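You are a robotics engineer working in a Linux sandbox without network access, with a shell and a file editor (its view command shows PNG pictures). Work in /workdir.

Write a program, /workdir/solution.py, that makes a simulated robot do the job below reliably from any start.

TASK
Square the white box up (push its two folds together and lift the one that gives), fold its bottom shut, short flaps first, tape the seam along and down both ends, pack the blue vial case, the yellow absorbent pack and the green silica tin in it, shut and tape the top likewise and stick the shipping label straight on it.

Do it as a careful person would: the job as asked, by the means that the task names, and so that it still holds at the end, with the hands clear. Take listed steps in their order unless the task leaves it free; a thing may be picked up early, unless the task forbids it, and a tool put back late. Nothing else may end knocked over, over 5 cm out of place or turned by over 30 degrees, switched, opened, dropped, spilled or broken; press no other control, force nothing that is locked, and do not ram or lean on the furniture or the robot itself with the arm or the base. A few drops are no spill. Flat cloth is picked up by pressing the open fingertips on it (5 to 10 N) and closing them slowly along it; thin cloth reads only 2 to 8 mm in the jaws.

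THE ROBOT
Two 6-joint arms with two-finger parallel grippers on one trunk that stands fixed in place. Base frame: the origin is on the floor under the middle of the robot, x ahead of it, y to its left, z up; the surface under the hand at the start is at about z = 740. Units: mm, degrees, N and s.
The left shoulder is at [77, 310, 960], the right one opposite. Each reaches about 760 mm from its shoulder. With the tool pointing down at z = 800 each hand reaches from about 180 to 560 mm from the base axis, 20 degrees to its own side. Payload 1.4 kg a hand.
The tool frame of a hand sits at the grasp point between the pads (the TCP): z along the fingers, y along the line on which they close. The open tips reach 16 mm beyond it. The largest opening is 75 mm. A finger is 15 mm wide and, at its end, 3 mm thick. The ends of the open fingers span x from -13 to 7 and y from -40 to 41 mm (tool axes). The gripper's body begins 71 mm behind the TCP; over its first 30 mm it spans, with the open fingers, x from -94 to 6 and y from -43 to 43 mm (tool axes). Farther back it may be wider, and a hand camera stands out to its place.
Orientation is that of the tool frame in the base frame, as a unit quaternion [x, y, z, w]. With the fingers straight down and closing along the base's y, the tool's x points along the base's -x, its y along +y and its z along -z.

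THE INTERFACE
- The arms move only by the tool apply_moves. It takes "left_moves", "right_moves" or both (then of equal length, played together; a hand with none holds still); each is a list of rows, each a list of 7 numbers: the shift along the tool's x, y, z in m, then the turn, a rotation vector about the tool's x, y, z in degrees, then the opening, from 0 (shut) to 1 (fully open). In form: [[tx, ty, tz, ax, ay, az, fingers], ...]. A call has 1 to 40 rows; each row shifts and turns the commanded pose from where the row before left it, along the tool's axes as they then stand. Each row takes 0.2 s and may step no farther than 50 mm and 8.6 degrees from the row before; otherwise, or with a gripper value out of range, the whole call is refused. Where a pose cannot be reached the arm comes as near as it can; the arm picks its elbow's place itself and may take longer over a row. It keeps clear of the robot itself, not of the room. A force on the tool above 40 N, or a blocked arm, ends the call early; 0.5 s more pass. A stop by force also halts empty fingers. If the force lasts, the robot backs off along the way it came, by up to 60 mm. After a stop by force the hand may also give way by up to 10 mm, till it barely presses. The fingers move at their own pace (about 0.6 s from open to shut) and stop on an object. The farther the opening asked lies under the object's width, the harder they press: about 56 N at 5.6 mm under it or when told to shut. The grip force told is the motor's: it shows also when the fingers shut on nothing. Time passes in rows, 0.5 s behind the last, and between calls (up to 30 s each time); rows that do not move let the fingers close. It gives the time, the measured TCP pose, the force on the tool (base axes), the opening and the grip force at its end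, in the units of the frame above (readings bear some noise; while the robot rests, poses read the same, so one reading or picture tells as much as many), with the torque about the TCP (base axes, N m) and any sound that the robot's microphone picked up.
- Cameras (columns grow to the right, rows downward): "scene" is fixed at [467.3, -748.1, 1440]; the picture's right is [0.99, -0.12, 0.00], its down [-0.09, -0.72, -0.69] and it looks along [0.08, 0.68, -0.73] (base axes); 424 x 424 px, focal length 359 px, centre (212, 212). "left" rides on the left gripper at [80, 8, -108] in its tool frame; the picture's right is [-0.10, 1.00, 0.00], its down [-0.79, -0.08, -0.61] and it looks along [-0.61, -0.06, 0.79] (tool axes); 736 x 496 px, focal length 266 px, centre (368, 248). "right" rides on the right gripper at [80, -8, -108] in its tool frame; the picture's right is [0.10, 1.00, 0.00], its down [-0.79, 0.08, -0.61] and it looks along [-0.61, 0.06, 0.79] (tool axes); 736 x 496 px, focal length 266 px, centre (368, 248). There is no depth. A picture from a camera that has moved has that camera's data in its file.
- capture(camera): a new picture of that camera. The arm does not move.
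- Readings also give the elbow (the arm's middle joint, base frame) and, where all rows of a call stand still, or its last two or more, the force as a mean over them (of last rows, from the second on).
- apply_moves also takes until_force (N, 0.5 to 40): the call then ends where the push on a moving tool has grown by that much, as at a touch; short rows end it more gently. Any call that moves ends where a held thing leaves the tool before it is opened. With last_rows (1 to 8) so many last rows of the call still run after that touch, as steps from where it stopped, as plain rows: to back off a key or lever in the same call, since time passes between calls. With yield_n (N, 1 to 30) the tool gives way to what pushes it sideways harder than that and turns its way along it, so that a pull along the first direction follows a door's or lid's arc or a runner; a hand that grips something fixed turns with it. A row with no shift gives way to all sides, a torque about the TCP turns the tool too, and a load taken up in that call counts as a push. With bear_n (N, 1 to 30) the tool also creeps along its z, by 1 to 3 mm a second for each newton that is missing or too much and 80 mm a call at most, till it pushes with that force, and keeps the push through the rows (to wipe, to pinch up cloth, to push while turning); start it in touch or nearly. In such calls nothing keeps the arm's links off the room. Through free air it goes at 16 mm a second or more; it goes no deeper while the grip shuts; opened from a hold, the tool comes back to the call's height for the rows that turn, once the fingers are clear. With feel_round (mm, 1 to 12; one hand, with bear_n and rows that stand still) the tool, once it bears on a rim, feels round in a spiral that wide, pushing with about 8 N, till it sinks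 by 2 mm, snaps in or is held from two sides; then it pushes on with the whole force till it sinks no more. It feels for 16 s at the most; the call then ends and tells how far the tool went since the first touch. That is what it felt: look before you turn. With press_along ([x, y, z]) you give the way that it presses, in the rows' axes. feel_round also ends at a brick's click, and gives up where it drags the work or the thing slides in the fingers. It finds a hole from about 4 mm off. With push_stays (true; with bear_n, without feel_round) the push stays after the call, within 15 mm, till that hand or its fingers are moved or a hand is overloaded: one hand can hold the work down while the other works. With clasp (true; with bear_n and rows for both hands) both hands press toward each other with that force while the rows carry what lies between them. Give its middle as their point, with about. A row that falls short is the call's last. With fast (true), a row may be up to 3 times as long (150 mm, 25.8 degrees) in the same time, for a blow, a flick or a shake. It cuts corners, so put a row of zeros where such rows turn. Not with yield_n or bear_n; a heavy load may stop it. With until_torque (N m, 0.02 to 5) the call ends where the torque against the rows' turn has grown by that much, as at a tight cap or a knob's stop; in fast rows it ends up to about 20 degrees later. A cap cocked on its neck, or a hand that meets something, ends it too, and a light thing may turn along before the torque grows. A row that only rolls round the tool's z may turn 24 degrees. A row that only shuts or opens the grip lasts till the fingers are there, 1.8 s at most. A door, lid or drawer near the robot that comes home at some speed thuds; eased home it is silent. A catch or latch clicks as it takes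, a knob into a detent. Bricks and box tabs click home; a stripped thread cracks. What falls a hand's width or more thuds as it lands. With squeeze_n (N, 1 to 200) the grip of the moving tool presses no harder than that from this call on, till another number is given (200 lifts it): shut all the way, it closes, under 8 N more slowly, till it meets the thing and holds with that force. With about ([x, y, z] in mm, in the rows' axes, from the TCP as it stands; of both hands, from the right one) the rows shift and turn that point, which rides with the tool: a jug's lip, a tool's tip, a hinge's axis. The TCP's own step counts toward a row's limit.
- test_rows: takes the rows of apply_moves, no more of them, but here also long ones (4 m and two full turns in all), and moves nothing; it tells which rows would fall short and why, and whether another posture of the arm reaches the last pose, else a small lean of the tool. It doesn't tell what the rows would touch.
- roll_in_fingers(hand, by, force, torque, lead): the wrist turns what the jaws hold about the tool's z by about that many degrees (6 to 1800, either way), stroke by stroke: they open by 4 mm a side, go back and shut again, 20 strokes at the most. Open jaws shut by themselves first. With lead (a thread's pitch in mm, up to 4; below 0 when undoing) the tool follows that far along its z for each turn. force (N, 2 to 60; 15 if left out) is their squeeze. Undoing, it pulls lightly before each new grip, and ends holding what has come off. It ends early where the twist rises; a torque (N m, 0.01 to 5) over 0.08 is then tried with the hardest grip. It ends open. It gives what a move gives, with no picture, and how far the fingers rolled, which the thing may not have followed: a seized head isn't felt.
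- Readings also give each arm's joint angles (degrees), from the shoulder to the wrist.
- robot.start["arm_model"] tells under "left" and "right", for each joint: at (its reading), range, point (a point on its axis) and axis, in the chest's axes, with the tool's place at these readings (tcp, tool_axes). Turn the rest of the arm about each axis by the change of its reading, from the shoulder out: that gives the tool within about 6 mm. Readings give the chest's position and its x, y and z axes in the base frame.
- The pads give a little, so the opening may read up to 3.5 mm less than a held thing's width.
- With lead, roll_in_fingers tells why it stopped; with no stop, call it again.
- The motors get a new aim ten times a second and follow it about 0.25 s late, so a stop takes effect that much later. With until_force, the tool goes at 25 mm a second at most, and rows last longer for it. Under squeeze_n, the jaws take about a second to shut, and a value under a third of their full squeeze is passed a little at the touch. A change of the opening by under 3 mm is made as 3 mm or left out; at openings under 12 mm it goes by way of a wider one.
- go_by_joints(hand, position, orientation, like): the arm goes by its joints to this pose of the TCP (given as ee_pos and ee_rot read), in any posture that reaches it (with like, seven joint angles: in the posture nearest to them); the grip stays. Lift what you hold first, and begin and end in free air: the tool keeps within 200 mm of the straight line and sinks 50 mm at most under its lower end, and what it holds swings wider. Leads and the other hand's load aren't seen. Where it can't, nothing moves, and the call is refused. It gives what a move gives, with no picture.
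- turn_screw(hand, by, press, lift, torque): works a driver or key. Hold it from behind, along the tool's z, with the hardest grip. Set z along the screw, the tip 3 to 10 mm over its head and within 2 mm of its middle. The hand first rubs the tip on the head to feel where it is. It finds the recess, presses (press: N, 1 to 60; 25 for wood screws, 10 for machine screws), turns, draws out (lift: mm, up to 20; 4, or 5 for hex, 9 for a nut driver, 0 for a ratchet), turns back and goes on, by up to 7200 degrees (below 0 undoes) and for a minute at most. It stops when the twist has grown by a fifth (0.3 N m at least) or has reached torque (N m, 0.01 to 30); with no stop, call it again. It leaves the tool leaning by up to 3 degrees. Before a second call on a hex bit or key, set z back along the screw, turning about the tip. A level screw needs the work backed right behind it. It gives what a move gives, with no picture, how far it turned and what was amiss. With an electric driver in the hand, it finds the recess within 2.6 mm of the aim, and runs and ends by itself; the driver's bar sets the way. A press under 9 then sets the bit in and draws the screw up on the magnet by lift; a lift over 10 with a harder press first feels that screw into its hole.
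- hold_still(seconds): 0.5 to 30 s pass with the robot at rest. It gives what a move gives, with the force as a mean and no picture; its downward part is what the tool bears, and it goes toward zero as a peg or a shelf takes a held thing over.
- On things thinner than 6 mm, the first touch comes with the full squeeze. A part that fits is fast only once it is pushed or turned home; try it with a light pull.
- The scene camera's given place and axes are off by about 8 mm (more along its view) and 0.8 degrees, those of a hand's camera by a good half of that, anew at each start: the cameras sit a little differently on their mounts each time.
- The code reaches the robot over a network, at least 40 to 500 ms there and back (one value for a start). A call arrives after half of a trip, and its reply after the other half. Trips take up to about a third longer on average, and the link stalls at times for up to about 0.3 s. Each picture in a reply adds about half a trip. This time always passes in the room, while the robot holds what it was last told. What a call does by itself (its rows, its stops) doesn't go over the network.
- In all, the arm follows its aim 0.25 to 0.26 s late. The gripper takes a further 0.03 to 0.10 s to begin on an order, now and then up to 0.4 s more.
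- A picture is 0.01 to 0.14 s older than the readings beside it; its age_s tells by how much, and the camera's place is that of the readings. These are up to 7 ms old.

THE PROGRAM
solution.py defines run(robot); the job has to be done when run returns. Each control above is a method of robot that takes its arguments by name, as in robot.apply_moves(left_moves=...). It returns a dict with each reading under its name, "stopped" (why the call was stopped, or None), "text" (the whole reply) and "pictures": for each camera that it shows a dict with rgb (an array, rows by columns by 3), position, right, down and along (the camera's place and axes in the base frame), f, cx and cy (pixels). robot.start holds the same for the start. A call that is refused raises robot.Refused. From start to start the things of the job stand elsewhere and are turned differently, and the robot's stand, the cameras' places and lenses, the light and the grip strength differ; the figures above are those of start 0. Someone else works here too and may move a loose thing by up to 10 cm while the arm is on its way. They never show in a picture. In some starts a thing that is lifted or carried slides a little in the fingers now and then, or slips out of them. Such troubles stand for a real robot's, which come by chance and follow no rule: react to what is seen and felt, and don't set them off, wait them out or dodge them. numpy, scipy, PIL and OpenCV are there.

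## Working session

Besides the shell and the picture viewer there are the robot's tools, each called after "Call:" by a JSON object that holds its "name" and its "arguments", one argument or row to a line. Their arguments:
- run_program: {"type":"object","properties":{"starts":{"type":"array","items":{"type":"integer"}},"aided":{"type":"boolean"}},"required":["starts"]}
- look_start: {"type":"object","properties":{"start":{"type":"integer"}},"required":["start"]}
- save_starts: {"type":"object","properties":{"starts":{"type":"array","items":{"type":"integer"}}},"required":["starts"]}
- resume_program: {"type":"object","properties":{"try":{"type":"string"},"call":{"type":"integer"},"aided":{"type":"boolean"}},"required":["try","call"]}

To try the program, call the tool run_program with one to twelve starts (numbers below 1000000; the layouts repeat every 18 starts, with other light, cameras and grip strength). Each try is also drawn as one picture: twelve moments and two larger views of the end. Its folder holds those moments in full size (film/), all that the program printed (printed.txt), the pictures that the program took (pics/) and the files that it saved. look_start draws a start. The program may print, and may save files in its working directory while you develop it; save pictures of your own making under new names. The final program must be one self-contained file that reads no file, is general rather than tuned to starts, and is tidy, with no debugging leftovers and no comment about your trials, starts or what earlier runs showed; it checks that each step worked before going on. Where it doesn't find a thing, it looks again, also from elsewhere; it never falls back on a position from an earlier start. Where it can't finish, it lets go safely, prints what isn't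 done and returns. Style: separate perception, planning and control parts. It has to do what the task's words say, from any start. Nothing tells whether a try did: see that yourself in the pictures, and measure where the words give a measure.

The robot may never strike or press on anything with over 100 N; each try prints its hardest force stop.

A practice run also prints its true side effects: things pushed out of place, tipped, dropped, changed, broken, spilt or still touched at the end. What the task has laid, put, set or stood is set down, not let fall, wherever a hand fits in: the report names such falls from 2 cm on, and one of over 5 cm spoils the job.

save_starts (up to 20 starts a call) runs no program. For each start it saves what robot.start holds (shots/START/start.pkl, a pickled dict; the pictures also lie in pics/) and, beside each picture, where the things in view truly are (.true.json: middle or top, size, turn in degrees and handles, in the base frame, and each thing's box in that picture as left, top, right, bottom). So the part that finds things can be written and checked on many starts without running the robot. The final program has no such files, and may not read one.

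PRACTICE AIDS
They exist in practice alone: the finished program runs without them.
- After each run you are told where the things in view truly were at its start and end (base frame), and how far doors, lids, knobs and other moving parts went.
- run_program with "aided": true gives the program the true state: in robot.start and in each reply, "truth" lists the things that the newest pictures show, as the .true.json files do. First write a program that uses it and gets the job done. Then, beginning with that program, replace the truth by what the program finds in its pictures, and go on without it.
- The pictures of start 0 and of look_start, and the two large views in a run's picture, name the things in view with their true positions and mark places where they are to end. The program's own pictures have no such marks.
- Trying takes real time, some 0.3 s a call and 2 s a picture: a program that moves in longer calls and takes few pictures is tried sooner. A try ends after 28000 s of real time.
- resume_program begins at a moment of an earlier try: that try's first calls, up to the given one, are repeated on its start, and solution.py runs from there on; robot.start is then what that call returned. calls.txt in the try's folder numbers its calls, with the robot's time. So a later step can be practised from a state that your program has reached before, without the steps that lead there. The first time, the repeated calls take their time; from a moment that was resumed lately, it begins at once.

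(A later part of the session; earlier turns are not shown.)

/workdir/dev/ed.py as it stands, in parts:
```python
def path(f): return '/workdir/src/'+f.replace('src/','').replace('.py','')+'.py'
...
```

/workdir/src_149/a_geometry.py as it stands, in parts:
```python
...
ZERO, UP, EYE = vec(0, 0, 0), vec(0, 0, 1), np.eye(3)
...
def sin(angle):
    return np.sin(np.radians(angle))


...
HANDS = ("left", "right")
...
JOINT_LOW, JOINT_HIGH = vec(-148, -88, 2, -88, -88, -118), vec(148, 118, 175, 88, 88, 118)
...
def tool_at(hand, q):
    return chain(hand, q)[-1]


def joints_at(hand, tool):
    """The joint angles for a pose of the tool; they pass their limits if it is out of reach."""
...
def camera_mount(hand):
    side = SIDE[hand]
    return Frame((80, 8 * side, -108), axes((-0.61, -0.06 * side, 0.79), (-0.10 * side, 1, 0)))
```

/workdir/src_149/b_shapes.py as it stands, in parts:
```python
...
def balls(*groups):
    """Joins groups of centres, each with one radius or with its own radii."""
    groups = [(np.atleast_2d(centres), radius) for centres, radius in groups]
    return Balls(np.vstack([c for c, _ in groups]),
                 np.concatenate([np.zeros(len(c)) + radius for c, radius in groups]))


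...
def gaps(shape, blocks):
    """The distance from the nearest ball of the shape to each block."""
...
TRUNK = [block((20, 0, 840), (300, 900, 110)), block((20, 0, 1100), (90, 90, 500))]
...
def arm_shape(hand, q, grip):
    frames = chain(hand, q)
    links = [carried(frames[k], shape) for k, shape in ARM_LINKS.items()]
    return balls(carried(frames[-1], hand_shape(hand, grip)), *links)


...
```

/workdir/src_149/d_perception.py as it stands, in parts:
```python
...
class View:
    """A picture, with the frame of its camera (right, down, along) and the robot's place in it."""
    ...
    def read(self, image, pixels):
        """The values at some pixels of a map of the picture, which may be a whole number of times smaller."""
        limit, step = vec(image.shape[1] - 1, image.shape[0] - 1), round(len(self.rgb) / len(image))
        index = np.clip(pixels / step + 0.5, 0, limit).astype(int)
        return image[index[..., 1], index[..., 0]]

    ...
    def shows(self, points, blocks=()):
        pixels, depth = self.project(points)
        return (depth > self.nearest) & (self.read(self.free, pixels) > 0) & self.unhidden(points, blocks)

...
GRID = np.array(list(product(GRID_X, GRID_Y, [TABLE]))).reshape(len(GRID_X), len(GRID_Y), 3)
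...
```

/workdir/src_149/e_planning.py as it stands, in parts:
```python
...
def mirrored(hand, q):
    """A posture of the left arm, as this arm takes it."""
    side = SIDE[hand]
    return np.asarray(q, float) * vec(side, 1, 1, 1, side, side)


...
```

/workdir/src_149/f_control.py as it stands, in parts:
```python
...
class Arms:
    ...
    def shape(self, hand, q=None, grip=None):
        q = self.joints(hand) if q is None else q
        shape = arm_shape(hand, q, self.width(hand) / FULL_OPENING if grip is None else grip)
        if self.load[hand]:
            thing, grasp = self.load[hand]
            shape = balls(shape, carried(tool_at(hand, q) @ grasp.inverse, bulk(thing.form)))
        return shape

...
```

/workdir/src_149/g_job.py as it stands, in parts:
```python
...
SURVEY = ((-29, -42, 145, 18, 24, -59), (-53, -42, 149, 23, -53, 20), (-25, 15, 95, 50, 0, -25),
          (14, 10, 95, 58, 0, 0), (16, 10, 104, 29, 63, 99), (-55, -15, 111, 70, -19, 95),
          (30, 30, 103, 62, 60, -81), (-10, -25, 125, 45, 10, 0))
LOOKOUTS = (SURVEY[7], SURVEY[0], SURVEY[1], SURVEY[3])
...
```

View /workdir/runs/149_start115/film.png

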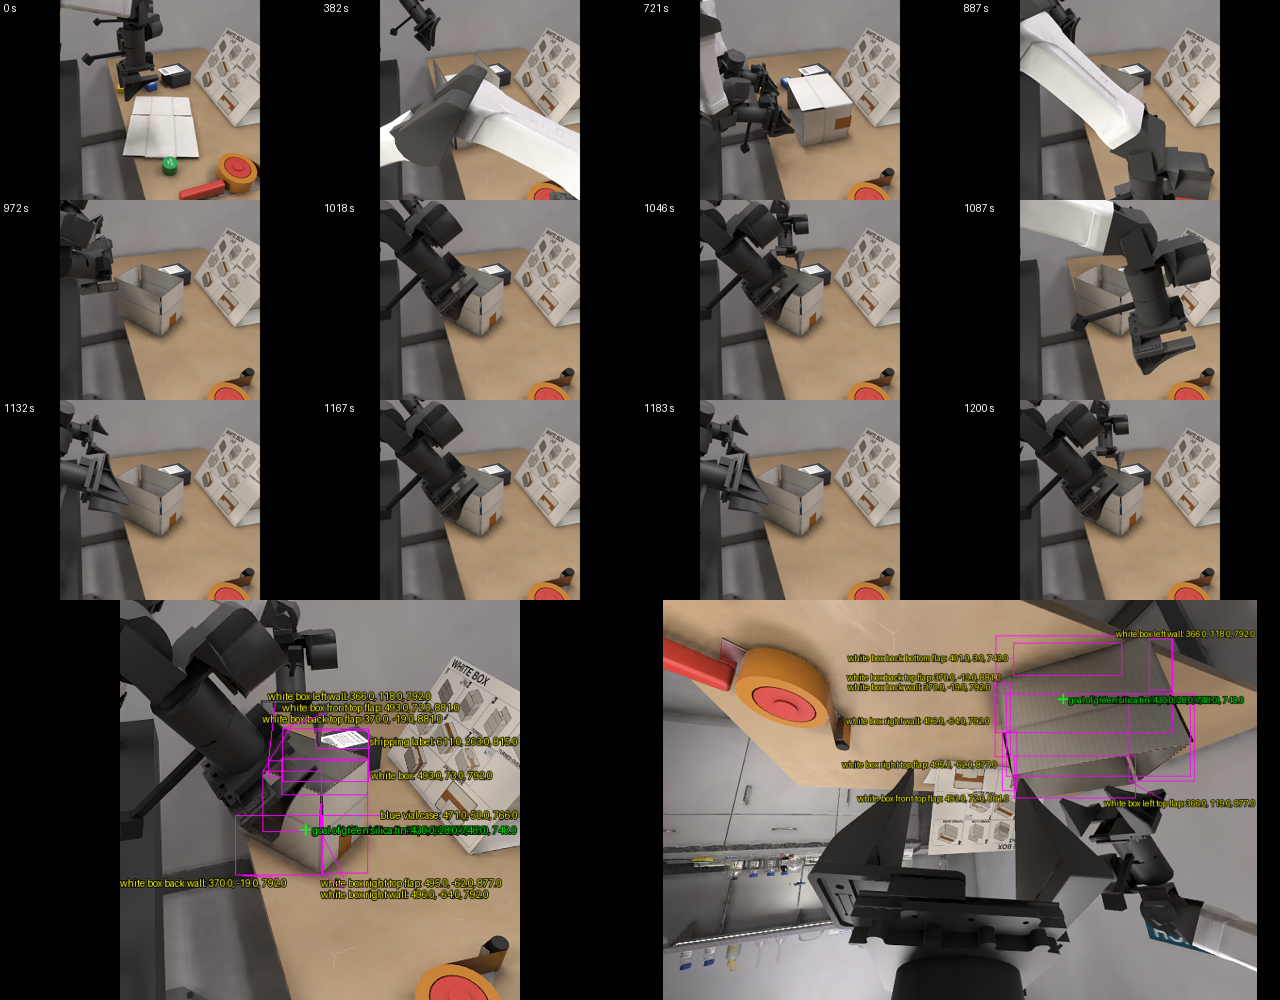

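```bash
cd /workdir; cat dev/sheet.py; ls runs/149_start115/pics | awk -F_ '$1>=412 && $1<=460' | grep png | tr '\n' ' '; ls runs/149_start106/pics | awk -F_ '$1>=620 && $1<=690' | grep png | tr '\n' ' '
```

```text
"""sheet.py RUN CAM FROM TO [STEP] [-crop l,t,r,b] [-w W]"""
import sys, glob, os, cv2, numpy as np
a = sys.argv[1:]
def opt(k, d):
    if k in a:
        i = a.index(k); v = a[i+1]; del a[i:i+2]; return v
    return d
crop = opt('-crop', None); W = int(opt('-w', 212))
run, cam, lo, hi = a[0], a[1], int(a[2]), int(a[3]); step = int(a[4]) if len(a) > 4 else 1
fs = sorted(glob.glob(f'/workdir/runs/{run}/pics/*_{cam}.png'))
fs = [f for f in fs if lo <= int(os.path.basename(f).split('_')[0]) <= hi][::step]
ims = []
for f in fs:
    im = cv2.imread(f)
    if crop:
        l, t, r, b = map(int, crop.split(',')); im = im[t:b, l:r]
    im = cv2.resize(im, (W, int(W*im.shape[0]/im.shape[1])), interpolation=cv2.INTER_AREA)
    cv2.putText(im, os.path.basename(f)[:3], (3, 14), 0, .5, (0, 255, 255), 1)
    ims.append(im)
n = max(1, 1500 // W)
while len(ims) % n: ims.append(np.zeros_like(ims[0]))
cv2.imwrite('/workdir/v/a.png', np.vstack([np.hstack(ims[i:i+n]) for i in range(0, len(ims), n)]))
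412_left.png 413_right.png 414_scene.png 417_left.png 418_scene.png 423_left.png 424_right.png 425_scene.png 433_left.png 434_right.png 435_scene.png 437_left.png 441_left.png 442_right.png 443_scene.png 446_right.png 447_scene.png 459_left.png 460_right.png 621_left.png 622_right.png 623_scene.png 631_left.png 632_right.png 633_scene.png 638_left.png 639_right.png 640_scene.png 644_left.png 645_right.png 646_scene.png 649_right.png 650_scene.png 654_right.png 657_right.png 667_left.png 668_right.png 669_scene.png 673_left.png 674_right.png 675_scene.png 678_right.png 679_scene.png 683_right.png 685_right.png 686_left.png 687_scene.png 
```

```bash
cd /workdir; cat > dev/mont.py <<'E'
"""mont.py W files..."""
import sys,cv2,numpy as np,os
W=int(sys.argv[1]); ims=[]
for f in sys.argv[2:]:
    im=cv2.imread(f); H=int(W*496/736); s=min(W/im.shape[1],H/im.shape[0]); im=cv2.resize(im,None,fx=s,fy=s,interpolation=cv2.INTER_AREA)
    o=np.zeros((H,W,3),np.uint8); o[:im.shape[0],:im.shape[1]]=im[:H,:W]; cv2.putText(o,os.path.basename(f)[:-4],(3,14),0,.5,(0,255,255),1); ims.append(o)
n=max(1,1500//W)
while len(ims)%n: ims.append(np.zeros_like(ims[0]))
cv2.imwrite('/workdir/v/a.png',np.vstack([np.hstack(ims[i:i+n]) for i in range(0,len(ims),n)]))
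E
P=runs/149_start115/pics; ls $P | grep png | awk -F_ '$1>=380 && $1<=470' | tr '\n' ' '; python dev/mont.py 490 $P/413_right.png $P/424_right.png $P/425_scene.png $P/434_right.png $P/442_right.png $P/446_right.png $P/460_right.png $P/441_left.png $P/437_left.png; grep -n "ca tin" runs/149_start115/log.txt | head -5; head -8 runs/149_start115/log.txt
```

```text
381_left.png 382_right.png 383_scene.png 391_left.png 392_right.png 393_scene.png 395_right.png 399_left.png 400_right.png 401_scene.png 406_left.png 407_right.png 408_scene.png 412_left.png 413_right.png 414_scene.png 417_left.png 418_scene.png 423_left.png 424_right.png 425_scene.png 433_left.png 434_right.png 435_scene.png 437_left.png 441_left.png 442_right.png 443_scene.png 446_right.png 447_scene.png 459_left.png 460_right.png 461_scene.png 462_left.png 463_right.png 464_scene.png 466_left.png 467_right.png 468_scene.png 470_left.png 7:  [51] ca tin (355,-460,-53) T  0s
41:  [175] ca tin (353,-454,-53) T  0s
49:  [200] ca tin (353,-459,-57) T  1s
117:   pack the green silica tin
119:  [415] ca tin (355,-460,-57) T  0s
== 0 call 0 t=0
   find the things
== 1 call 29 t=53
   square the box up
 opening ->(492,-76,1) w2.9 23s [' tin'] 
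 setting_aside  w0.0 0s  
  [51] ca tin (355,-460,-53) T  0s
 opening ->(496,-76,1) w2.9 4s  
```

View /workdir/v/a.png

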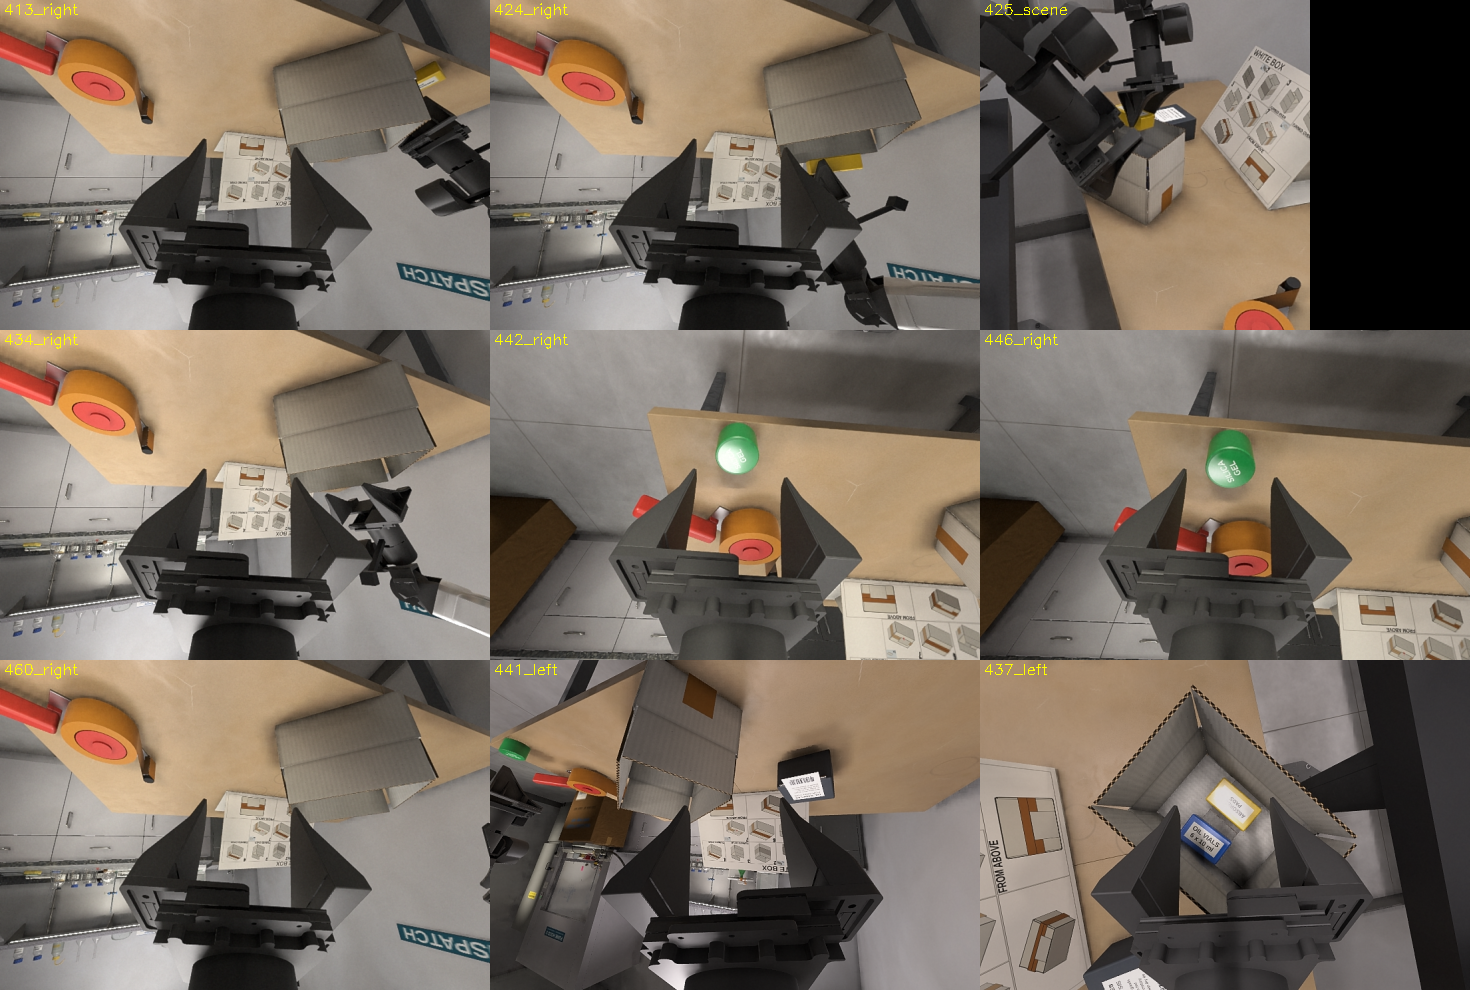

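```bash
cd /workdir; P=runs/149_start115/pics; ls $P | grep png | awk -F_ '$1>=455 && $1<=500' | tr '\n' ' '; python dev/mont.py 490 $(ls $P/*.png | awk -F/ '{split($NF,a,"_"); if (a[1]>=462 && a[1]<=485 && a[2]!="left.png") print}' | head -9) $P/466_left.png $P/470_left.png $(ls $P/47[3-9]_left.png | head -1)
```

```text
459_left.png 460_right.png 461_scene.png 462_left.png 463_right.png 464_scene.png 466_left.png 467_right.png 468_scene.png 470_left.png 471_right.png 472_scene.png 474_left.png 475_right.png 476_scene.png 478_left.png 479_right.png 480_scene.png 484_left.png 485_right.png 486_scene.png 488_left.png 496_left.png 497_right.png 498_scene.png 499_left.png 500_right.png 
```

View /workdir/v/a.png

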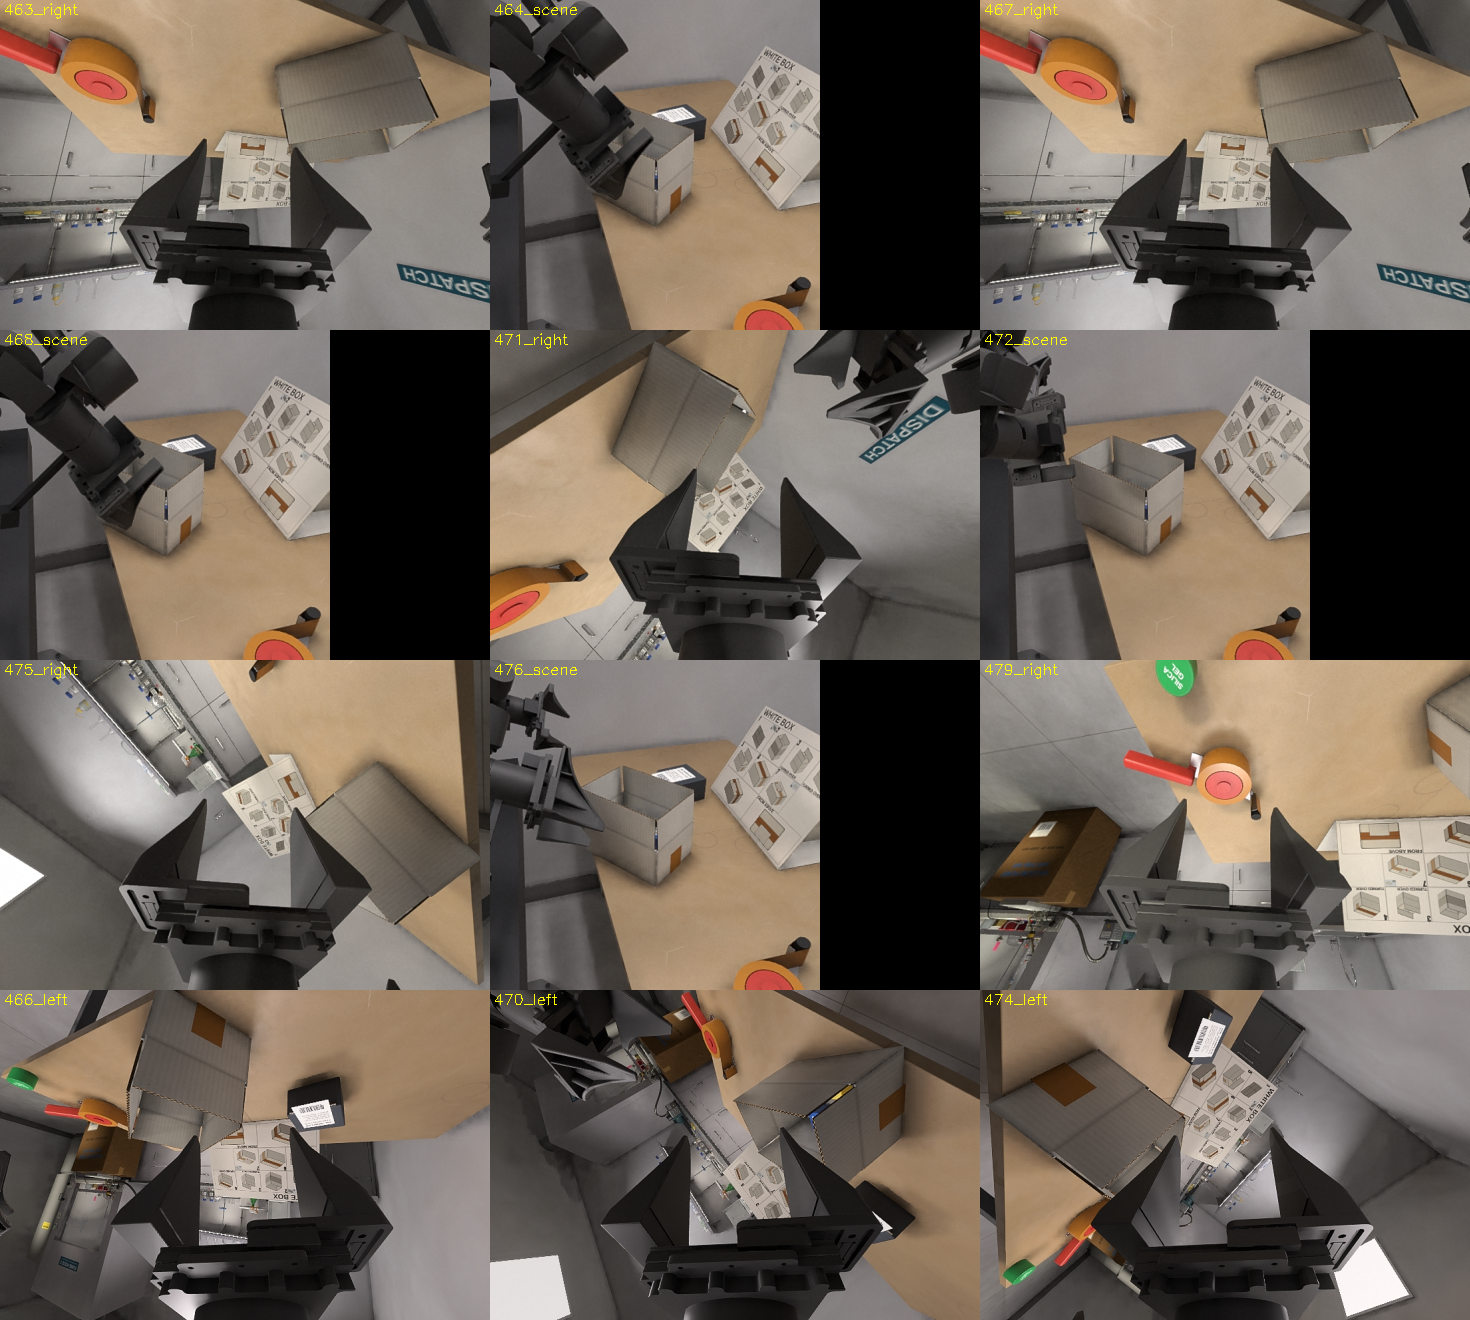

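```bash
cd /workdir; grep -n "^class \|^def \|    def " src/d_perception.py; sed -n '/^class Bench/,$p' src/d_perception.py
```

```text
16:def smeared(image, blur):
22:class View:
25:    def __init__(self, name, picture, camera, robot, white, nearest=110):
35:    def _contours(self, centres, radii):
45:    def project(self, points, camera=None):
49:    def rays(self, pixels):
54:    def read(self, image, pixels):
60:    def unhidden(self, points, blocks):
73:    def shows(self, points, blocks=()):
78:    def _colour_bits(self):
90:    def coloured(self, colour):
95:    def tones(self):
100:    def likeness(self, colour, blur):
109:    def edge_field(self, blur):
120:    def crossings(self, points, tangents, reach):
144:    def features(self):
154:def edge_match(view, points, tangents, blur):
162:def skin_match(view, points, colours, blur):
170:def agreement(model, views, blocks=(), blur=1):
180:def nudged(frame, values):
184:def search(form, guess, reach, turn, views, blocks=()):
191:    def score(trials, blur):
209:def edge_pairs(model, view, blocks, reach):
218:def refine(build, spreads, views, blocks=()):
226:        def misfit(change):
235:def robust_step(misfit, values, spreads, scale):
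251:def support(model, views, blocks=()):
269:def share_coloured(points, colour, views, blocks):
276:def locate(form, guess, reach, turn, views, blocks=()):
283:def fit_thing(guess, reach, turn, views, blocks):
289:def fit_carton(guess, reach, turn, views, blocks):
303:    def build(values):
310:def crept(carton, views, blocks):
317:def fit_across(model, direction, views, blocks):
324:def slide_in_jaws(hub, view):
346:def adjusted(frame, values):
350:def align_camera(views, model, spreads, blocks=()):
354:    def score(values):
364:        def misfit(change):
374:def mount_from_fingers(hand, views):
381:def matched_rays(views):
396:class Calibration:
399:    def __init__(self, views, readings, mounts):
405:    def result(self, hand, errors=None):
410:    def _cameras(self, errors):
415:    def _ray_misfit(self, cameras):
422:    def _correct(self, change):
427:    def fit_features(self):
432:    def fit_things(self, things):
436:        def placed(values):
439:        def model(values):
445:            def misfit(change):
458:def white_of(views):
482:def colour_map(views, colours, height):
493:def telling(views, thing):
498:class Bench:
501:    def __init__(self):
506:    def table(self):
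510:    def floor(self):
516:    def fixtures(self):
520:    def blocks(self, *without):
525:    def put(self, thing):
528:    def inset(self, points):
533:    def measure_table(self, views):
540:    def spot(self, name, views):
549:    def find(self, name, views, others=()):
556:        def guesses():
582:    def review(self, views, *without):
591:class Eyes:
594:    def __init__(self, robot, arms):
600:    def look(self, *names, hiding=HANDS):
614:    def calibrate(self, views, readings, bench):
class Bench:
    """What is known of the table and of the things on it."""

    def __init__(self):
        self.things = {}
        self.near, self.right, self.left = GRID_X[0], GRID_Y[0], GRID_Y[-1]

    @property
    def table(self):
        return block((self.near + 400, (self.left + self.right) / 2, TABLE - 50), (800, self.left - self.right, 100))

    @property
    def floor(self):
        """The floor round the table, over which nothing is to be carried."""
        return [block((x, y, 0), (2000, 2000, 100))
                for x, y in ((self.near - 1000, 0), (500, self.right - 1000), (500, self.left + 1000))]

    @property
    def fixtures(self):
        """The trunk, and the wall that may stand at the table's left edge."""
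        return [*TRUNK, block((self.near + 200, self.left + 90, TABLE + 400), (1400, 200, 1000))]

    def blocks(self, *without):
        """Everything that stands on the table or about it."""
        things = [thing for name, thing in self.things.items() if name not in without]
        return self.fixtures + [b for thing in things for b in thing.model.blocks]

    def put(self, thing):
        self.things[thing.name] = thing

    def inset(self, points):
        """How far points lie inside the table's edges."""
        x, y = points[..., 0], points[..., 1]
        return np.minimum(x - self.near, np.minimum(y - self.right, self.left - y))

    def measure_table(self, views):
        bare = colour_map(views, ["table"], 0) > 0.45
        rows, columns = np.flatnonzero(bare.sum(1) > 30), np.flatnonzero(bare.sum(0) > 12)
        if not len(rows) or not len(columns):
            raise Trouble("the table is not to be seen")
        self.near, self.right, self.left = GRID_X[rows[0]], GRID_Y[columns[0]], GRID_Y[columns[-1]]

    def spot(self, name, views):
        """Where on the table the thing's colours show best, if anywhere."""
        colours, height, width = CLUES[name][:3]
        within = self.inset(GRID) > 25 * (name in (FEEDER, LEAFLET, BOX))
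        if name in (FLAT, BOX, LEAFLET):
            within &= (GRID[..., 0] > 700) if name == LEAFLET else (GRID[..., 0] < 640)
        share = cv2.GaussianBlur(colour_map(views, colours, height) * within, (0, 0), width / 15)
        return GRID.reshape(-1, 3)[share.argmax()] if share.max() > 0.2 else None

    def find(self, name, views, others=()):
        """Looks for a thing as it is expected, then anywhere, also in the other states given.

        Tells whether it was found.
        """
        blocks, known = self.blocks(name), self.things.get(name)

        def guesses():
            if known:
                yield [(known, 0, 0), *((thing, 20, 8) for thing in (known, *others))]
                yield [(thing, 105, 25) for thing in (known, *others)]
            spot = self.spot(name, views)
            if spot is not None:
                place = level(750 if name == LEAFLET else spot[0], spot[1], known.place.yaw if known else 0)
                states = (*(known or thing_at(name, place, lost=True)).ways_up, *others)
                yield [(thing.at(place), *CLUES[name][3:]) for thing in states]

        best, most = None, 0
        for group in guesses():
            for guess, reach, turn in group:
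                if not telling(views, guess):
                    continue
                thing = fit_thing(guess, reach, turn, telling(views, guess), blocks)
                share, shown = support(thing.model, telling(views, thing), blocks)
                evidence = (share - 0.45) * shown / len(thing.model.edges)
                if share > LIKELY and evidence > 1.1 * most:
                    best, most, sure = thing, evidence, share > SURE
            if best and sure:
                break
        if best:
            self.put(best)
        return bool(best)

    def review(self, views, *without):
        """Finds anew the things that the views show to have left their places."""
        for name, thing in list(self.things.items()):
            if name not in without and name in LOOSE:
                share, shown = support(thing.model, telling(views, thing), self.blocks(name))
                if shown > 25 and share < LIKELY:
                    self.find(name, views)


class Eyes:
    """Takes pictures and knows where the cameras truly are."""

    def __init__(self, robot, arms):
        self.robot, self.arms = robot, arms
        self.mounts = {hand: camera_mount(hand) for hand in HANDS}
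        self.white = {name: np.ones(3) for name in CAMERAS}
        self.scene = None

    def look(self, *names, hiding=HANDS):
        """Views from the cameras named, or from all, without the parts in which the hiding arms show."""
        robot = balls(*(arm_shape(hand, self.arms.joints(hand), self.arms.width(hand) / FULL_OPENING)
                        for hand in hiding))
        views = []
        for name in names or CAMERAS:
            picture = self.robot.capture(camera=name)["pictures"][name]
            if name in HANDS:
                camera = self.arms.tool(name) @ self.mounts[name]
            else:
                camera = self.scene or Frame(picture["position"], axes(picture["along"], picture["right"]))
            views.append(View(name, picture, camera, robot, self.white[name]))
        return views

    def calibrate(self, views, readings, bench):
        """From the survey's views and the joint readings that go with those of the hands."""
        of = {name: [view for view in views if view.name == name] for name in CAMERAS}
        self.white = {name: white_of(of[name]) for name in CAMERAS}
        for view in views:
            view.white = self.white[view.name]
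        close = [view for view in views if view.name in HANDS]
        fit = Calibration(close, readings, {hand: mount_from_fingers(hand, of[hand]) for hand in HANDS})
        fit.fit_features()
        spots = {name: bench.spot(name, close) for name in (FLAT, *ITEM_SIZE)}
        rough = [fit_thing(thing_at(name, level(*spot[:2], 0)), *CLUES[name][3:], close[::3], TRUNK)
                 for name, spot in spots.items() if spot is not None]
        if not rough:
            raise Trouble("neither the box nor what goes in it is to be seen")
        for thing in fit.fit_things(rough):
            bench.put(thing)
        self.mounts = {hand: fit.result(hand)[1] for hand in HANDS}
        self.arms.recalibrate({hand: fit.result(hand)[0] for hand in HANDS})
        bench.measure_table(close)
        for name in (*LOOSE, LEAFLET, FLAT):
            if not bench.find(name, close):
                bench.things.pop(name, None)
        known = joined(*(thing.model for thing in bench.things.values()))
        self.scene = align_camera(of["scene"], known, vec(6, 6, 10, 0.7, 0.7, 0.7), TRUNK)
```

```bash
cd /workdir; sed -n 246,342p src/d_perception.py; sed -n 466,497p src/d_perception.py; grep -n "def peering" -B3 -A22 src/e_planning3.py; cat dev/lib.py | head -40
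```

```text
# The shares of a model's edges that must be found in the views to accept it, and to look no further.
LIKELY, SURE = 0.56, 0.78


def support(model, views, blocks=()):
    """The share of a model's edges that the views bear out, and how many they show.

    The share is none if its colours are amiss. Grey does not count, as it takes on the table's tint in the shade,
    and white counts little against a colour, as it may be glare.
    """
    blocks, misses, shown, likeness, wanted = [*model.blocks, *blocks], [], 0, 0.0, 0.0
    for view in views:
        index, pixels, across, count = edge_pairs(model, view, blocks, 4)
        misses += list(np.abs(((view.project(model.edges[index])[0] - pixels) * across).sum(1)))
        shown += count
        skin = view.shows(model.skin, blocks) & (model.colours != "grey")
        likeness += skin_match(view, model.skin[skin], model.colours[skin], 1).sum()
        wanted += np.where(view.read(view.coloured("white"), view.project(model.skin[skin])[0]), 0.08, 0.3).sum()
    found = np.clip((4.0 - np.array(misses)) / 2.8, 0, 1).sum()
    return found / max(shown, 25) * (likeness >= wanted), shown


def share_coloured(points, colour, views, blocks):
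    """The share of the points, as often as they are seen, that have a colour; None if hardly any is seen."""
    seen = np.concatenate([view.read(view.coloured(colour), view.project(points[view.shows(points, blocks)])[0])
                           for view in views])
    return seen.mean() if len(seen) > len(points) / 3 else None


def locate(form, guess, reach, turn, views, blocks=()):
    found = search(form, guess, reach, turn, views, blocks) if reach else guess
    if reach > 40 or turn > 30:
        found = search(form, found, 20, 15, views, blocks)
    return nudged(found, refine(lambda values: form.at(nudged(found, values)), (8, 8, 8), views, blocks))


def fit_thing(guess, reach, turn, views, blocks):
    if guess.name == BOX:
        return fit_carton(guess, reach, turn, views, blocks)
    return guess.at(locate(guess.form, guess.place, reach, 1 if guess.is_round else turn, views, blocks))


def fit_carton(guess, reach, turn, views, blocks):
    """The box near a guess, with the lean of its walls and the angles of the flaps that are in doubt."""
    loose = not guess.bottom_shut and guess.flaps != SHUT
    cartons = [replace(guess, lean=guess.lean + lean) for lean in (-24, -12, 0, 12, 24)
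               if not lean or loose and guess.tip == 90]
    if guess.in_doubt and reach:
        cartons.append(guess.folded(0, *guess.in_doubt))
    found = max((c.at(locate(c.form, c.place, reach, turn, views, blocks)) for c in cartons),
                key=lambda c: agreement(c.model, views, blocks))
    for flap in guess.in_doubt:
        found = max((found.folded(angle, flap) for angle in range(-11, 96, 4)),
                    key=lambda c: agreement(edges_of(c.model), views, blocks, 2)
                    - 0.05 * abs(c.flaps[flap] - guess.flaps[flap]))

    def build(values):
        return replace(found, place=nudged(found.place, values), lean=found.lean + values[3] * loose,
                       flaps=tuple(found.flaps + values[4:] * np.isin(range(4), guess.in_doubt)), in_doubt=())

    return build(refine(lambda values: build(values).model, (6, 6, 4, 4, 4, 4, 4, 4), views, blocks))


def crept(carton, views, blocks):
    """A box that is being held shut, where the views show that it has crept to along its length."""
    seen = fit_carton(replace(carton, flaps=SHUT, in_doubt=()), 0, 0, views, blocks)
    along = (carton.place.inverse @ seen.place.p)[0] * (support(seen.model, views, blocks)[0] > LIKELY)
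    return carton.at(carton.place @ Frame((along, 0, 0)))


def fit_across(model, direction, views, blocks):
    """How far in a direction a model has to be shifted to suit the views, if it does so anywhere near."""
    shifted = {shift: model.at(Frame(direction * shift)) for shift in range(-22, 23)}
    best = max(shifted, key=lambda shift: agreement(shifted[shift], views, blocks, 2))
    return best if support(shifted[best], views, blocks)[0] > LIKELY else None


def slide_in_jaws(hub, view):
    """How far the red hub of the tape gun is seen to lie from the frame in which it is expected."""
    patches = cv2.findContours(view.coloured("red"), cv2.RETR_EXTERNAL, cv2.CHAIN_APPROX_NONE)[0]
    if not patches:
        return np.inf
    rim, eye = cv2.convexHull(max(patches, key=cv2.contourArea))[:, 0], hub.inverse @ view.camera
    rays = view.rays(rim[rim[:, 1] > 6]) @ eye.R.T
    if len(rays) < 8:
        return np.inf
    x, y, _ = (eye.p - rays * eye.p[2] / rays[:, 2:]).T
    a, b, c = np.linalg.lstsq(np.column_stack([2 * x, 2 * y, 1 + 0 * x]), x * x + y * y, rcond=None)[0]
    return np.linalg.norm(eye.p + (vec(a, b, 0) - eye.p) * HUB_RADIUS / np.sqrt(a * a + b * b + c))


# --- calibration ----------------------------------------------------------------------

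# How far an arm's joint readings and its camera's place and turn may be off, and how much
# further the camera may stray in any one posture.
ARM_SPREADS = vec(0.7, 0.6, 0.6, 1.5, 2, 2.5, 0.8, 0.8, 1.5, 0.3, 0.3, 0.3)
            tints.append(bright / bright.mean())
    return np.median(tints, axis=0) if tints else np.ones(3)


# --- finding things on the table ------------------------------------------------------

GRID_X, GRID_Y = np.arange(220, 900, 5), np.arange(-760, 800, 5)
GRID = np.array(list(product(GRID_X, GRID_Y, [TABLE]))).reshape(len(GRID_X), len(GRID_Y), 3)
# By which colours, at what height and over what width a thing is first made out, and how far
# from there and from straight it is then sought.
CLUES = {FLAT: (["white"], 9, 250, 50, 45), CASE: (["blue"], 15, 60, 30, 90), PACK: (["yellow"], 12, 60, 30, 90),
         TIN: (["green"], 15, 40, 30, 90), GUN: (["orange", "red"], 30, 110, 30, 180),
         FEEDER: (["dark"], 0, 100, 60, 45), LEAFLET: (["grey"], 0, 250, 130, 20),
         BOX: (["grey"], 0, 160, 70, 45)}


def colour_map(views, colours, height):
    """For each spot of the grid, the share of the views in which it has one of these colours."""
    points = GRID.reshape(-1, 3) + UP * height
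    votes, seen = np.zeros(len(points)), np.zeros(len(points))
    for view in views:
        shown, pixels = view.shows(points, TRUNK), view.project(points)[0]
        votes += shown * sum(view.read(view.coloured(colour), pixels) for colour in colours)
        seen += shown
    return (votes / (seen + 0.3)).reshape(GRID.shape[:2])


def telling(views, thing):
    """The views that fix a thing's place. For a low thing, one along the table does not."""
    return [view for view in views if thing.name not in LOOSE or unit(view.camera.p - thing.place.p)[2] > sin(24)]


513-
514-
515-@recipe(spin=(-50, 0, 50), nod=(-18, 0, 18), pan=(-24, 0, 24), height=(285, 305, 335), hand=list(HANDS))
516:def peering(carton, spin, nod, pan, height, hand):
517-    """A hand's camera looks down into the open box."""
518-    script, R = Script(), rot_z(spin + 90 - 90 * SIDE[hand]) @ rot_x(nod) @ rot_y(pan) @ DOWN
519-    tool = Frame(carton.frame @ (UP * height), R) @ camera_mount(hand).inverse
520-    script.add("ready", carton.solid, False, **{**REST, hand: Aim(tool, 1.0)})
521-    return script
522-
523-
524-PINCHING_TIP = vec(-3, 0, 16)
525-
526-
527-def pitched(grasp, pitch):
528-    """A grasp of the label, turned down about the fingertips."""
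529-    return placing(PINCHING_TIP, grasp @ PINCHING_TIP, rot_y(pitch) @ grasp.R)
530-
531-
532-@recipe(swing=(-45, 0, 45), aside=(-15, 0, 15), pitch=(0, 14, 40), flipped=[False, True])
533-def peeling(feeder, swing, aside, pitch, flipped):
534-    """The left hand pinches by its faces the end of the label that stands out, and lifts it off the feeder."""
535-    script, label, opening = Script(), feeder.place @ Frame(LABEL_PLACE), HOLDING[LABEL].opening
536-    pinch = vec(LABEL_PINCH - LABEL_SIZE[0] / 2 - 8 * abs(sin(swing)), aside, 0)
537-    script.grasp = placing(PINCHING_TIP, pinch, rot_z(swing) @ axes(X, Y * (1 - 2 * flipped)))
538-    tool = label @ pitched(script.grasp, pitch)
import pickle,glob,time,sys
for f in sorted(glob.glob('/workdir/src/[a-y]_*.py')): exec(compile(open(f).read(),f,'exec'))
exec(open('/workdir/dev/harness.py').read())
np.set_printoptions(precision=1,suppress=True,linewidth=200)
def given(p): return Frame(p['position'],np.column_stack([p['right'],p['down'],p['along']]))
def mkview(p,white=np.ones(3)):
    c=p['cam']; robot=balls(*(arm_shape(h,p['q'][h],p['w'][h]/75) for h in HANDS))
    return View(c,p,given(p) if c=='scene' else tool_at(c,p['q'][c])@camera_mount(c),robot,white,110)
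def truth_of(log):
    T={}
    for p in log:
        t=p['truth'] or []; t=t['things'] if isinstance(t,dict) else t
        for x in t: T[x['name']]=x
    return T
def true_frames(T):
    o={}
    for n,k,d in ((CASE,CASE,0),(PACK,PACK,0),(TIN,TIN,0),(GUN,'red tape gun',0),(FEEDER,'label feeder',90)):
        if k in T: o[n]=level(*T[k]['centre'][:2],T[k]['yaw']+d)
    if GUN in o: o[GUN]=o[GUN]@Frame((37.5,8.5,0))
    if 'white box' in T: o[FLAT]=level(*T['white box']['centre'][:2],T['white box']['yaw']+90)@Frame((0,-75,0))
    if 'box leaflet' in T: o[LEAFLET]=level(*T['box leaflet']['centre'][:2],T['box leaflet']['yaw']+90)@Frame((-96.5,0,0))
    return o
def overlay(view,model,blocks=(),scale=1):
    im=cv2.resize(view.rgb[:,:,::-1],None,fx=scale,fy=scale,interpolation=cv2.INTER_CUBIC); m=cv2.resize(view.free,im.shape[1::-1])==0; im[m]=(im[m]*0.7+[60,0,0]).astype(np.uint8)
    s=view.shows(model.edges,[*model.blocks,*blocks]); u=(view.project(model.edges[s])[0]+.5)*scale-.5
    for x in u: cv2.circle(im,tuple((x*16).astype(int).tolist()),20,(255,0,255),-1,cv2.LINE_AA,4)
    return im
def montage(ims,cols,w=None,name='a'):
    if w: ims=[cv2.resize(i,(w,int(i.shape[0]*w/i.shape[1])),interpolation=cv2.INTER_AREA) for i in ims]
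    H=max(i.shape[0] for i in ims); W=max(i.shape[1] for i in ims); ims=[cv2.copyMakeBorder(i,0,H-i.shape[0],0,W-i.shape[1],0) for i in ims]; ims+=[ims[0]*0]*(-len(ims)%cols)
    cv2.imwrite(f'/workdir/v/{name}.png',np.vstack([np.hstack(ims[i:i+cols]) for i in range(0,len(ims),cols)]))
def diff(a,b,period=360): return np.r_[(a.p-b.p)[:2],wrap(a.yaw-b.yaw,period)]

def look_of(r,n):
    o=loads(open(glob.glob(f'/workdir/runs/{r}*/look{int(n):03d}.pkl')[0],'rb').read()); vs=[]
    for name,p,cam,free,white in o['views']:
        v=View(name,{**p,'rgb':cv2.imdecode(p['rgb'],1)},cam,None,white,110); v.free=cv2.imdecode(free,0); vs.append(v)
    b=Bench(); b.near,b.right,b.left=o['bench']; b.things.update(o['things']); o['views'],o['bench']=vs,b; return o
```

```bash
cd /workdir; export OMP_NUM_THREADS=1; sed -n 22,76p src/d_perception.py; cat > dev/cover.py <<'E'
exec(open('/workdir/dev/lib.py').read())
pic={'rgb':np.zeros((496,736,3),np.uint8),'f':266,'cx':368,'cy':248}
G=GRID[::4,::4]; P=G.reshape(-1,3)+UP*18
def seen(posture):
    q={h:mirrored(h,posture) for h in HANDS}; robot=balls(*(arm_shape(h,q[h],1.0) for h in HANDS)); n=0
    for h in HANDS:
        cam=tool_at(h,q[h])@camera_mount(h); v=View(h,pic,cam,robot,np.ones(3))
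        ok=np.ones(len(P),bool)
        for d in ((30,0,0),(-30,0,0),(0,30,0),(0,-30,0)): ok&=v.shows(P+d,TRUNK)
        r=cam.p-P; dist=np.linalg.norm(r,axis=1); n=n+(ok&(r[:,2]/dist>sin(26))&(dist<600))
    return n.reshape(G.shape[:2])
def show(n):
    for i in range(0,22): print(f'{G[i,0,0]:4.0f}',''.join('.123456789'[min(k,9)] for k in n[i,::-1]))
if __name__=='__main__':
    show(sum(seen(p) for p in LOOKOUTS)); print(); show(sum(seen(p) for p in SURVEY))
    for p in SURVEY: print(p,tool_at('left',mirrored('left',p)).p)
E
python dev/cover.py
```

```text
class View:
    """A picture, with the frame of its camera (right, down, along) and the robot's place in it."""

    def __init__(self, name, picture, camera, robot, white, nearest=110):
        self.name, self.picture, self.rgb = name, picture, picture["rgb"]
        self.camera, self.white, self.nearest = camera, white, nearest
        self.focal, self.centre = picture["f"], vec(picture["cx"], picture["cy"]) - 0.5
        self.free = np.ones(self.rgb.shape[:2], np.uint8)
        for contour in self._contours(robot.centres, robot.radii + 6) if robot else ():
            cv2.fillConvexPoly(self.free, contour.astype(np.int32), 0)
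        self.free = cv2.erode(self.free, np.ones((5, 5), np.uint8), borderValue=0)
        self._likenesses, self._edge_fields = {}, {}

    def _contours(self, centres, radii):
        """The outlines in the picture of those balls that lie wholly before the camera."""
        ahead = self.project(centres)[1] > radii + 6
        sight, radii = centres[ahead] - self.camera.p, radii[ahead, None]
        across = unit(np.cross(sight, self.camera.R[:, 0]))
        spread = radii / np.sqrt(1 - (radii / np.linalg.norm(sight, axis=1, keepdims=True)) ** 2)
        rims = [centres[ahead] + spread * (across * cos(angle) + np.cross(unit(sight), across) * sin(angle))
                for angle in range(0, 360, 15)]
        return self.project(np.stack(rims, axis=1))[0]

    def project(self, points, camera=None):
        local = (camera or self.camera).inverse @ points
        return local[..., :2] / np.maximum(local[..., 2:], 1) * self.focal + self.centre, local[..., 2]

    def rays(self, pixels):
        """Directions in the camera's own axes."""
        pixels = np.atleast_2d(pixels)
        return unit(np.column_stack([(pixels - self.centre) / self.focal, np.ones(len(pixels))]))

    def read(self, image, pixels):
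        """The values at some pixels of a map of the picture, which may be a whole number of times smaller."""
        limit, step = vec(image.shape[1] - 1, image.shape[0] - 1), round(len(self.rgb) / len(image))
        index = np.clip(pixels / step + 0.5, 0, limit).astype(int)
        return image[index[..., 1], index[..., 0]]

    def unhidden(self, points, blocks):
        """Which points no block hides."""
        shown = np.ones(len(points), bool)
        reach = 1 - 3.0 / np.linalg.norm(points - self.camera.p, axis=1)
        for frame, half in blocks:
            start = frame.inverse @ self.camera.p
            step = frame.inverse @ points - start + 1e-9
            half = np.maximum(half - 1.0, 0.01)
            a, b = (-half - start) / step, (half - start) / step
            enter, leave = np.minimum(a, b).max(1), np.maximum(a, b).min(1)
            shown &= ~((enter < leave) & (enter < reach) & (leave > 0))
        return shown

    def shows(self, points, blocks=()):
        pixels, depth = self.project(points)
        return (depth > self.nearest) & (self.read(self.free, pixels) > 0) & self.unhidden(points, blocks)

 220 ..............................................................................
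 240 ..............................................................................
 260 ..............................................................................
 280 ............................1111112111...1112111111...........................
 300 ...........................1111112222222222222111111..........................
 320 ...........................1122233355566655533322211..........................
 340 ....111.....................13345556666666665554331.....................111...
 360 ...11111111111..............14556666666666666665541..............11111111111..
 380 .11111111111111111111.....115566666666666666666665511.....11111111111111111111
 400 111111111111111111111111233345566666666666666666554333211111111111111111111111
 420 111111111111111111111122234456677766666666666777665443222111111111111111111111
 440 111111111111111111122222234555667776666666667776655543222222111111111111111111
 460 111111111111111122222222334555666777666666677766655543322222222111111111111111
 480 111111111111111222222223334555566777766666777766555543332222222211111111111111
 500 111111111111111222222233334455556677776667777665555443333222222211111111111111
 520 111111111111112222222333344445556667777677776665554444333322222221111111111111
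 540 11111111111...222222333334444445566677767776665544444433333222222...1111111111
 560 1111111111...11122233322343344445566677877666554444334322333222111...111111111
 580 111111111...1111222223212333433434566588866654343343332122222221111...11111111
 600 1111111.....1112222222222233333333334554554333333333332222222222111.....111111
 620 .11111.....111122222211222233333333334444433333333332222112222221111.....11111
 640 ..11.......111122222212222233333333322343223333333332222212222221111.......11.

 220 ...............1111111111111..1111234466644321111..1111111111111..............
 240 ..............11111111111111...11234445654443211...11111111111111.............
 260 ..............111111111111111...223445565544322...111111111111111.............
 280 ..............111111111111112222336556545655633222211111111111111.............
 300 ..............111111111111122222356677666776653222221111111111111.............
 320 ..............111111111111122333477999999999774333221111111111111.............
 340 ....111.........11111111111224457899999999999875442211111111111.........111...
 360 ...11111111111....1111111112378899999999999999988732111111111....11111111111..
 380 .11111111111111111112112212488999999999999999999988421221121111111111111111111
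 400 111111111111111111111223476789999999999999999999998777432211111111111111111111
 420 111111111111111111111245678999999999999999999999999987654211111111111111111111
 440 111111111111111111122355578999999999999999999999999987555322111111111111111111
 460 111111111111111122223445667999999999999999999999999976644432222111111111111111
 480 111111111111111222233445567899999999999999999999999876554433222211111111111111
 500 111111111111111222333355556789999999999999999999998765555333322211111111111111
 520 111111111111112223333455566679999999999999999999997666555433332221111111111111
 540 11111111111...223333444556666679999999999999999976666655444333322...1111111111
 560 1111111111...11133344434565555789999999999999998755556543444333111...111111111
 580 111111111...1112333334324555555779999999999999775555554233333332111...11111111
 600 1111111.....2123333333333454555568899999999988655554553333333333212.....111111
 620 .11111.....122233333322345455555577999989999775555554543223333332221.....11111
 640 ..11.......133333334434443455555556987888789655555554344434433333331.......11.
(-29, -42, 145, 18, 24, -59) [ 241.8   82.5 1031.7]
(-53, -42, 149, 23, -53, 20) [ 289.3  231.4 1006.1]
(-25, 15, 95, 50, 0, -25) [400.  121.  948.1]
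(14, 10, 95, 58, 0, 0) [395.9 383.8 971.9]
(16, 10, 104, 29, 63, 99) [ 511.5  295.8 1029. ]
(-55, -15, 111, 70, -19, 95) [ 286.2  143.6 1039.5]
(30, 30, 103, 62, 60, -81) [432.6 323.7 951.8]
(-10, -25, 125, 45, 10, 0) [311.5 226.3 995.8]
```

```bash
cd /workdir; export OMP_NUM_THREADS=1; cat > dev/cover2.py <<'E'
__name__='x'; exec(open('/workdir/dev/cover.py').read())
have=sum(seen(p) for p in LOOKOUTS); want=(G[...,0]>=260)&(G[...,0]<=640)&(np.abs(G[...,1])<=700)
rng=np.random.default_rng(1); C=[]
while len(C)<500:
    q=np.round(rng.uniform(JOINT_LOW+12,JOINT_HIGH-12)); t=tool_at('left',q)
    if not(250<t.p[0]<450 and 150<t.p[1]<430 and 985<t.p[2]<1080): continue
    s=arm_shape('left',q,1.0)
    if (s.centres[:,1]+s.radii).max()>500 or (s.centres[:,2]-s.radii)[s.centres[:,0]>240].min()<960 or gaps(s,TRUNK).min()<35 or (s.centres[:,1]-s.radii).min()<60: continue
    if np.abs(joints_at('left',t)-q).max()>1: continue
    C.append((q,seen(q)))
for k in range(2):
    q,n=max(C,key=lambda c:((np.minimum(have+c[1],2)*want).sum()+3*((have+c[1]>0)*want).sum()))
    have=have+n; print(q,tool_at('left',q).p); show(have)
E
time python dev/cover2.py
```

```text
[  25.  -48.  135.   60.   -4. -102.] [ 259.3  358.4 1010.7]
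 220 ..111111111.......111111111.........................111111111.......111111111.
 240 ..1111111111.......11111111.........................11111111.......1111111111.
 260 ..11111111111....111111111...........................111111111...111111111111.
 280 ..1111111111111.1111111111..1111112111...1112111111..1111111111.1111111111111.
 300 ..11111111111111111111111..1111112222222222222111111..11111111111111111111111.
 320 ..11111111111111111111111..1122233355566655533322211..11111111111111111111111.
 340 ..1122211111111111111111....13345556666666665554331....1111111111111111122211.
 360 ...22222222222111111111.....14556666666666666665541.....11111111122222222222..
 380 .1112222222222222222211...115566666666666666666665511...1122222222222222221111
 400 111112222222222222222211233345566666666666666666554333211222222222222222211111
 420 111111222222222222222222234456677766666666666777665443222222222222222222211111
 440 111112222222222222233222234555667776666666667776655543222233222222222222221111
 460 111122222222222233333222334555666777666666677766655543322233333222222222222111
 480 111112222222222333332223334555566777766666777766555543332223333322222222221111
 500 111112222222222333322233334455556677776667777665555443333222333322222222221111
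 520 111111222222223333322333344445556667777677776665554444333322333332222222211111
 540 111111122221113333223333344444455666777677766655444444333332233331112222111111
 560 111111122211122233233322343344445566677877666554444334322333233222111222111111
 580 111111112111222232222321233343343456658886665434334333212222223222211121111111
 600 1111111..1112223322222222233333333334554554333333333332222222233222111..111111
 620 .11111....12222322222112222333333333344444333333333322221122222322221....11111
 640 ..11.......222222222212222233333333322343223333333332222212222222222.......11.
[ 63. -35. 140.  62.  37. -94.] [255.  385.1 995.7]
 220 ..111111111..111112111111121111111111.....111111111121111111211111..111111111.
 240 ..1111111111.1111112111111211111111111...1111111111121111112111111.1111111111.
 260 ..11111111111.111222111111111111111111...111111111111111111222111111111111111.
 280 ..1111111111111122221111111122222232221.1222322222211111112222211111111111111.
 300 ..111111111111122222221121122222233333323333332222221121122222221111111111111.
 320 ..111111111111112222221121122333444666767666444333221121122222211111111111111.
 340 ..112221111111112222222211112445666777666777666544211112222222211111111122211.
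 360 1..2222222222211222222211111256677777666667777766521111122222221122222222222.1
 380 122233222222222233333221112266777777666666677777766221112233333222222222232222
 400 222223333322222333333322344456677766666666666777665444322333333322222333322222
 420 222222333333333333333333345567788766666666666788776554333333333333333333322222
 440 222223333333333333344333345666777776666666667777766654333344333333333333332222
 460 122233333333333344444333445666766777666666677766766654433344444333333333333222
 480 122223333333333444443334445666566777766666777766566654443334444433333333332222
 500 112223333333333444433344445565556677776667777665556554444333444433333333332221
 520 111222333333334444433444455445556667777677776665554455444433444443333333322211
 540 111222233332224444334444454444455666777677766655444445444443344442223333222211
 560 111122233322233344344433443344445566677877666554444334433444344333222333222111
 580 111112223222333343333432233343343456658886665434334333223333334333322232221111
 600 111111211222333443333332223333333333455455433333333333223333334433322211211111
 620 .11111..112333343333321222233333333334444433333333332222123333343333211..11111
 640 ..11.....1133333333321222223333333332234322333333333222221233333333311.....11.
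real	0m15.943s
user	0m15.436s
sys	0m0.332s
```

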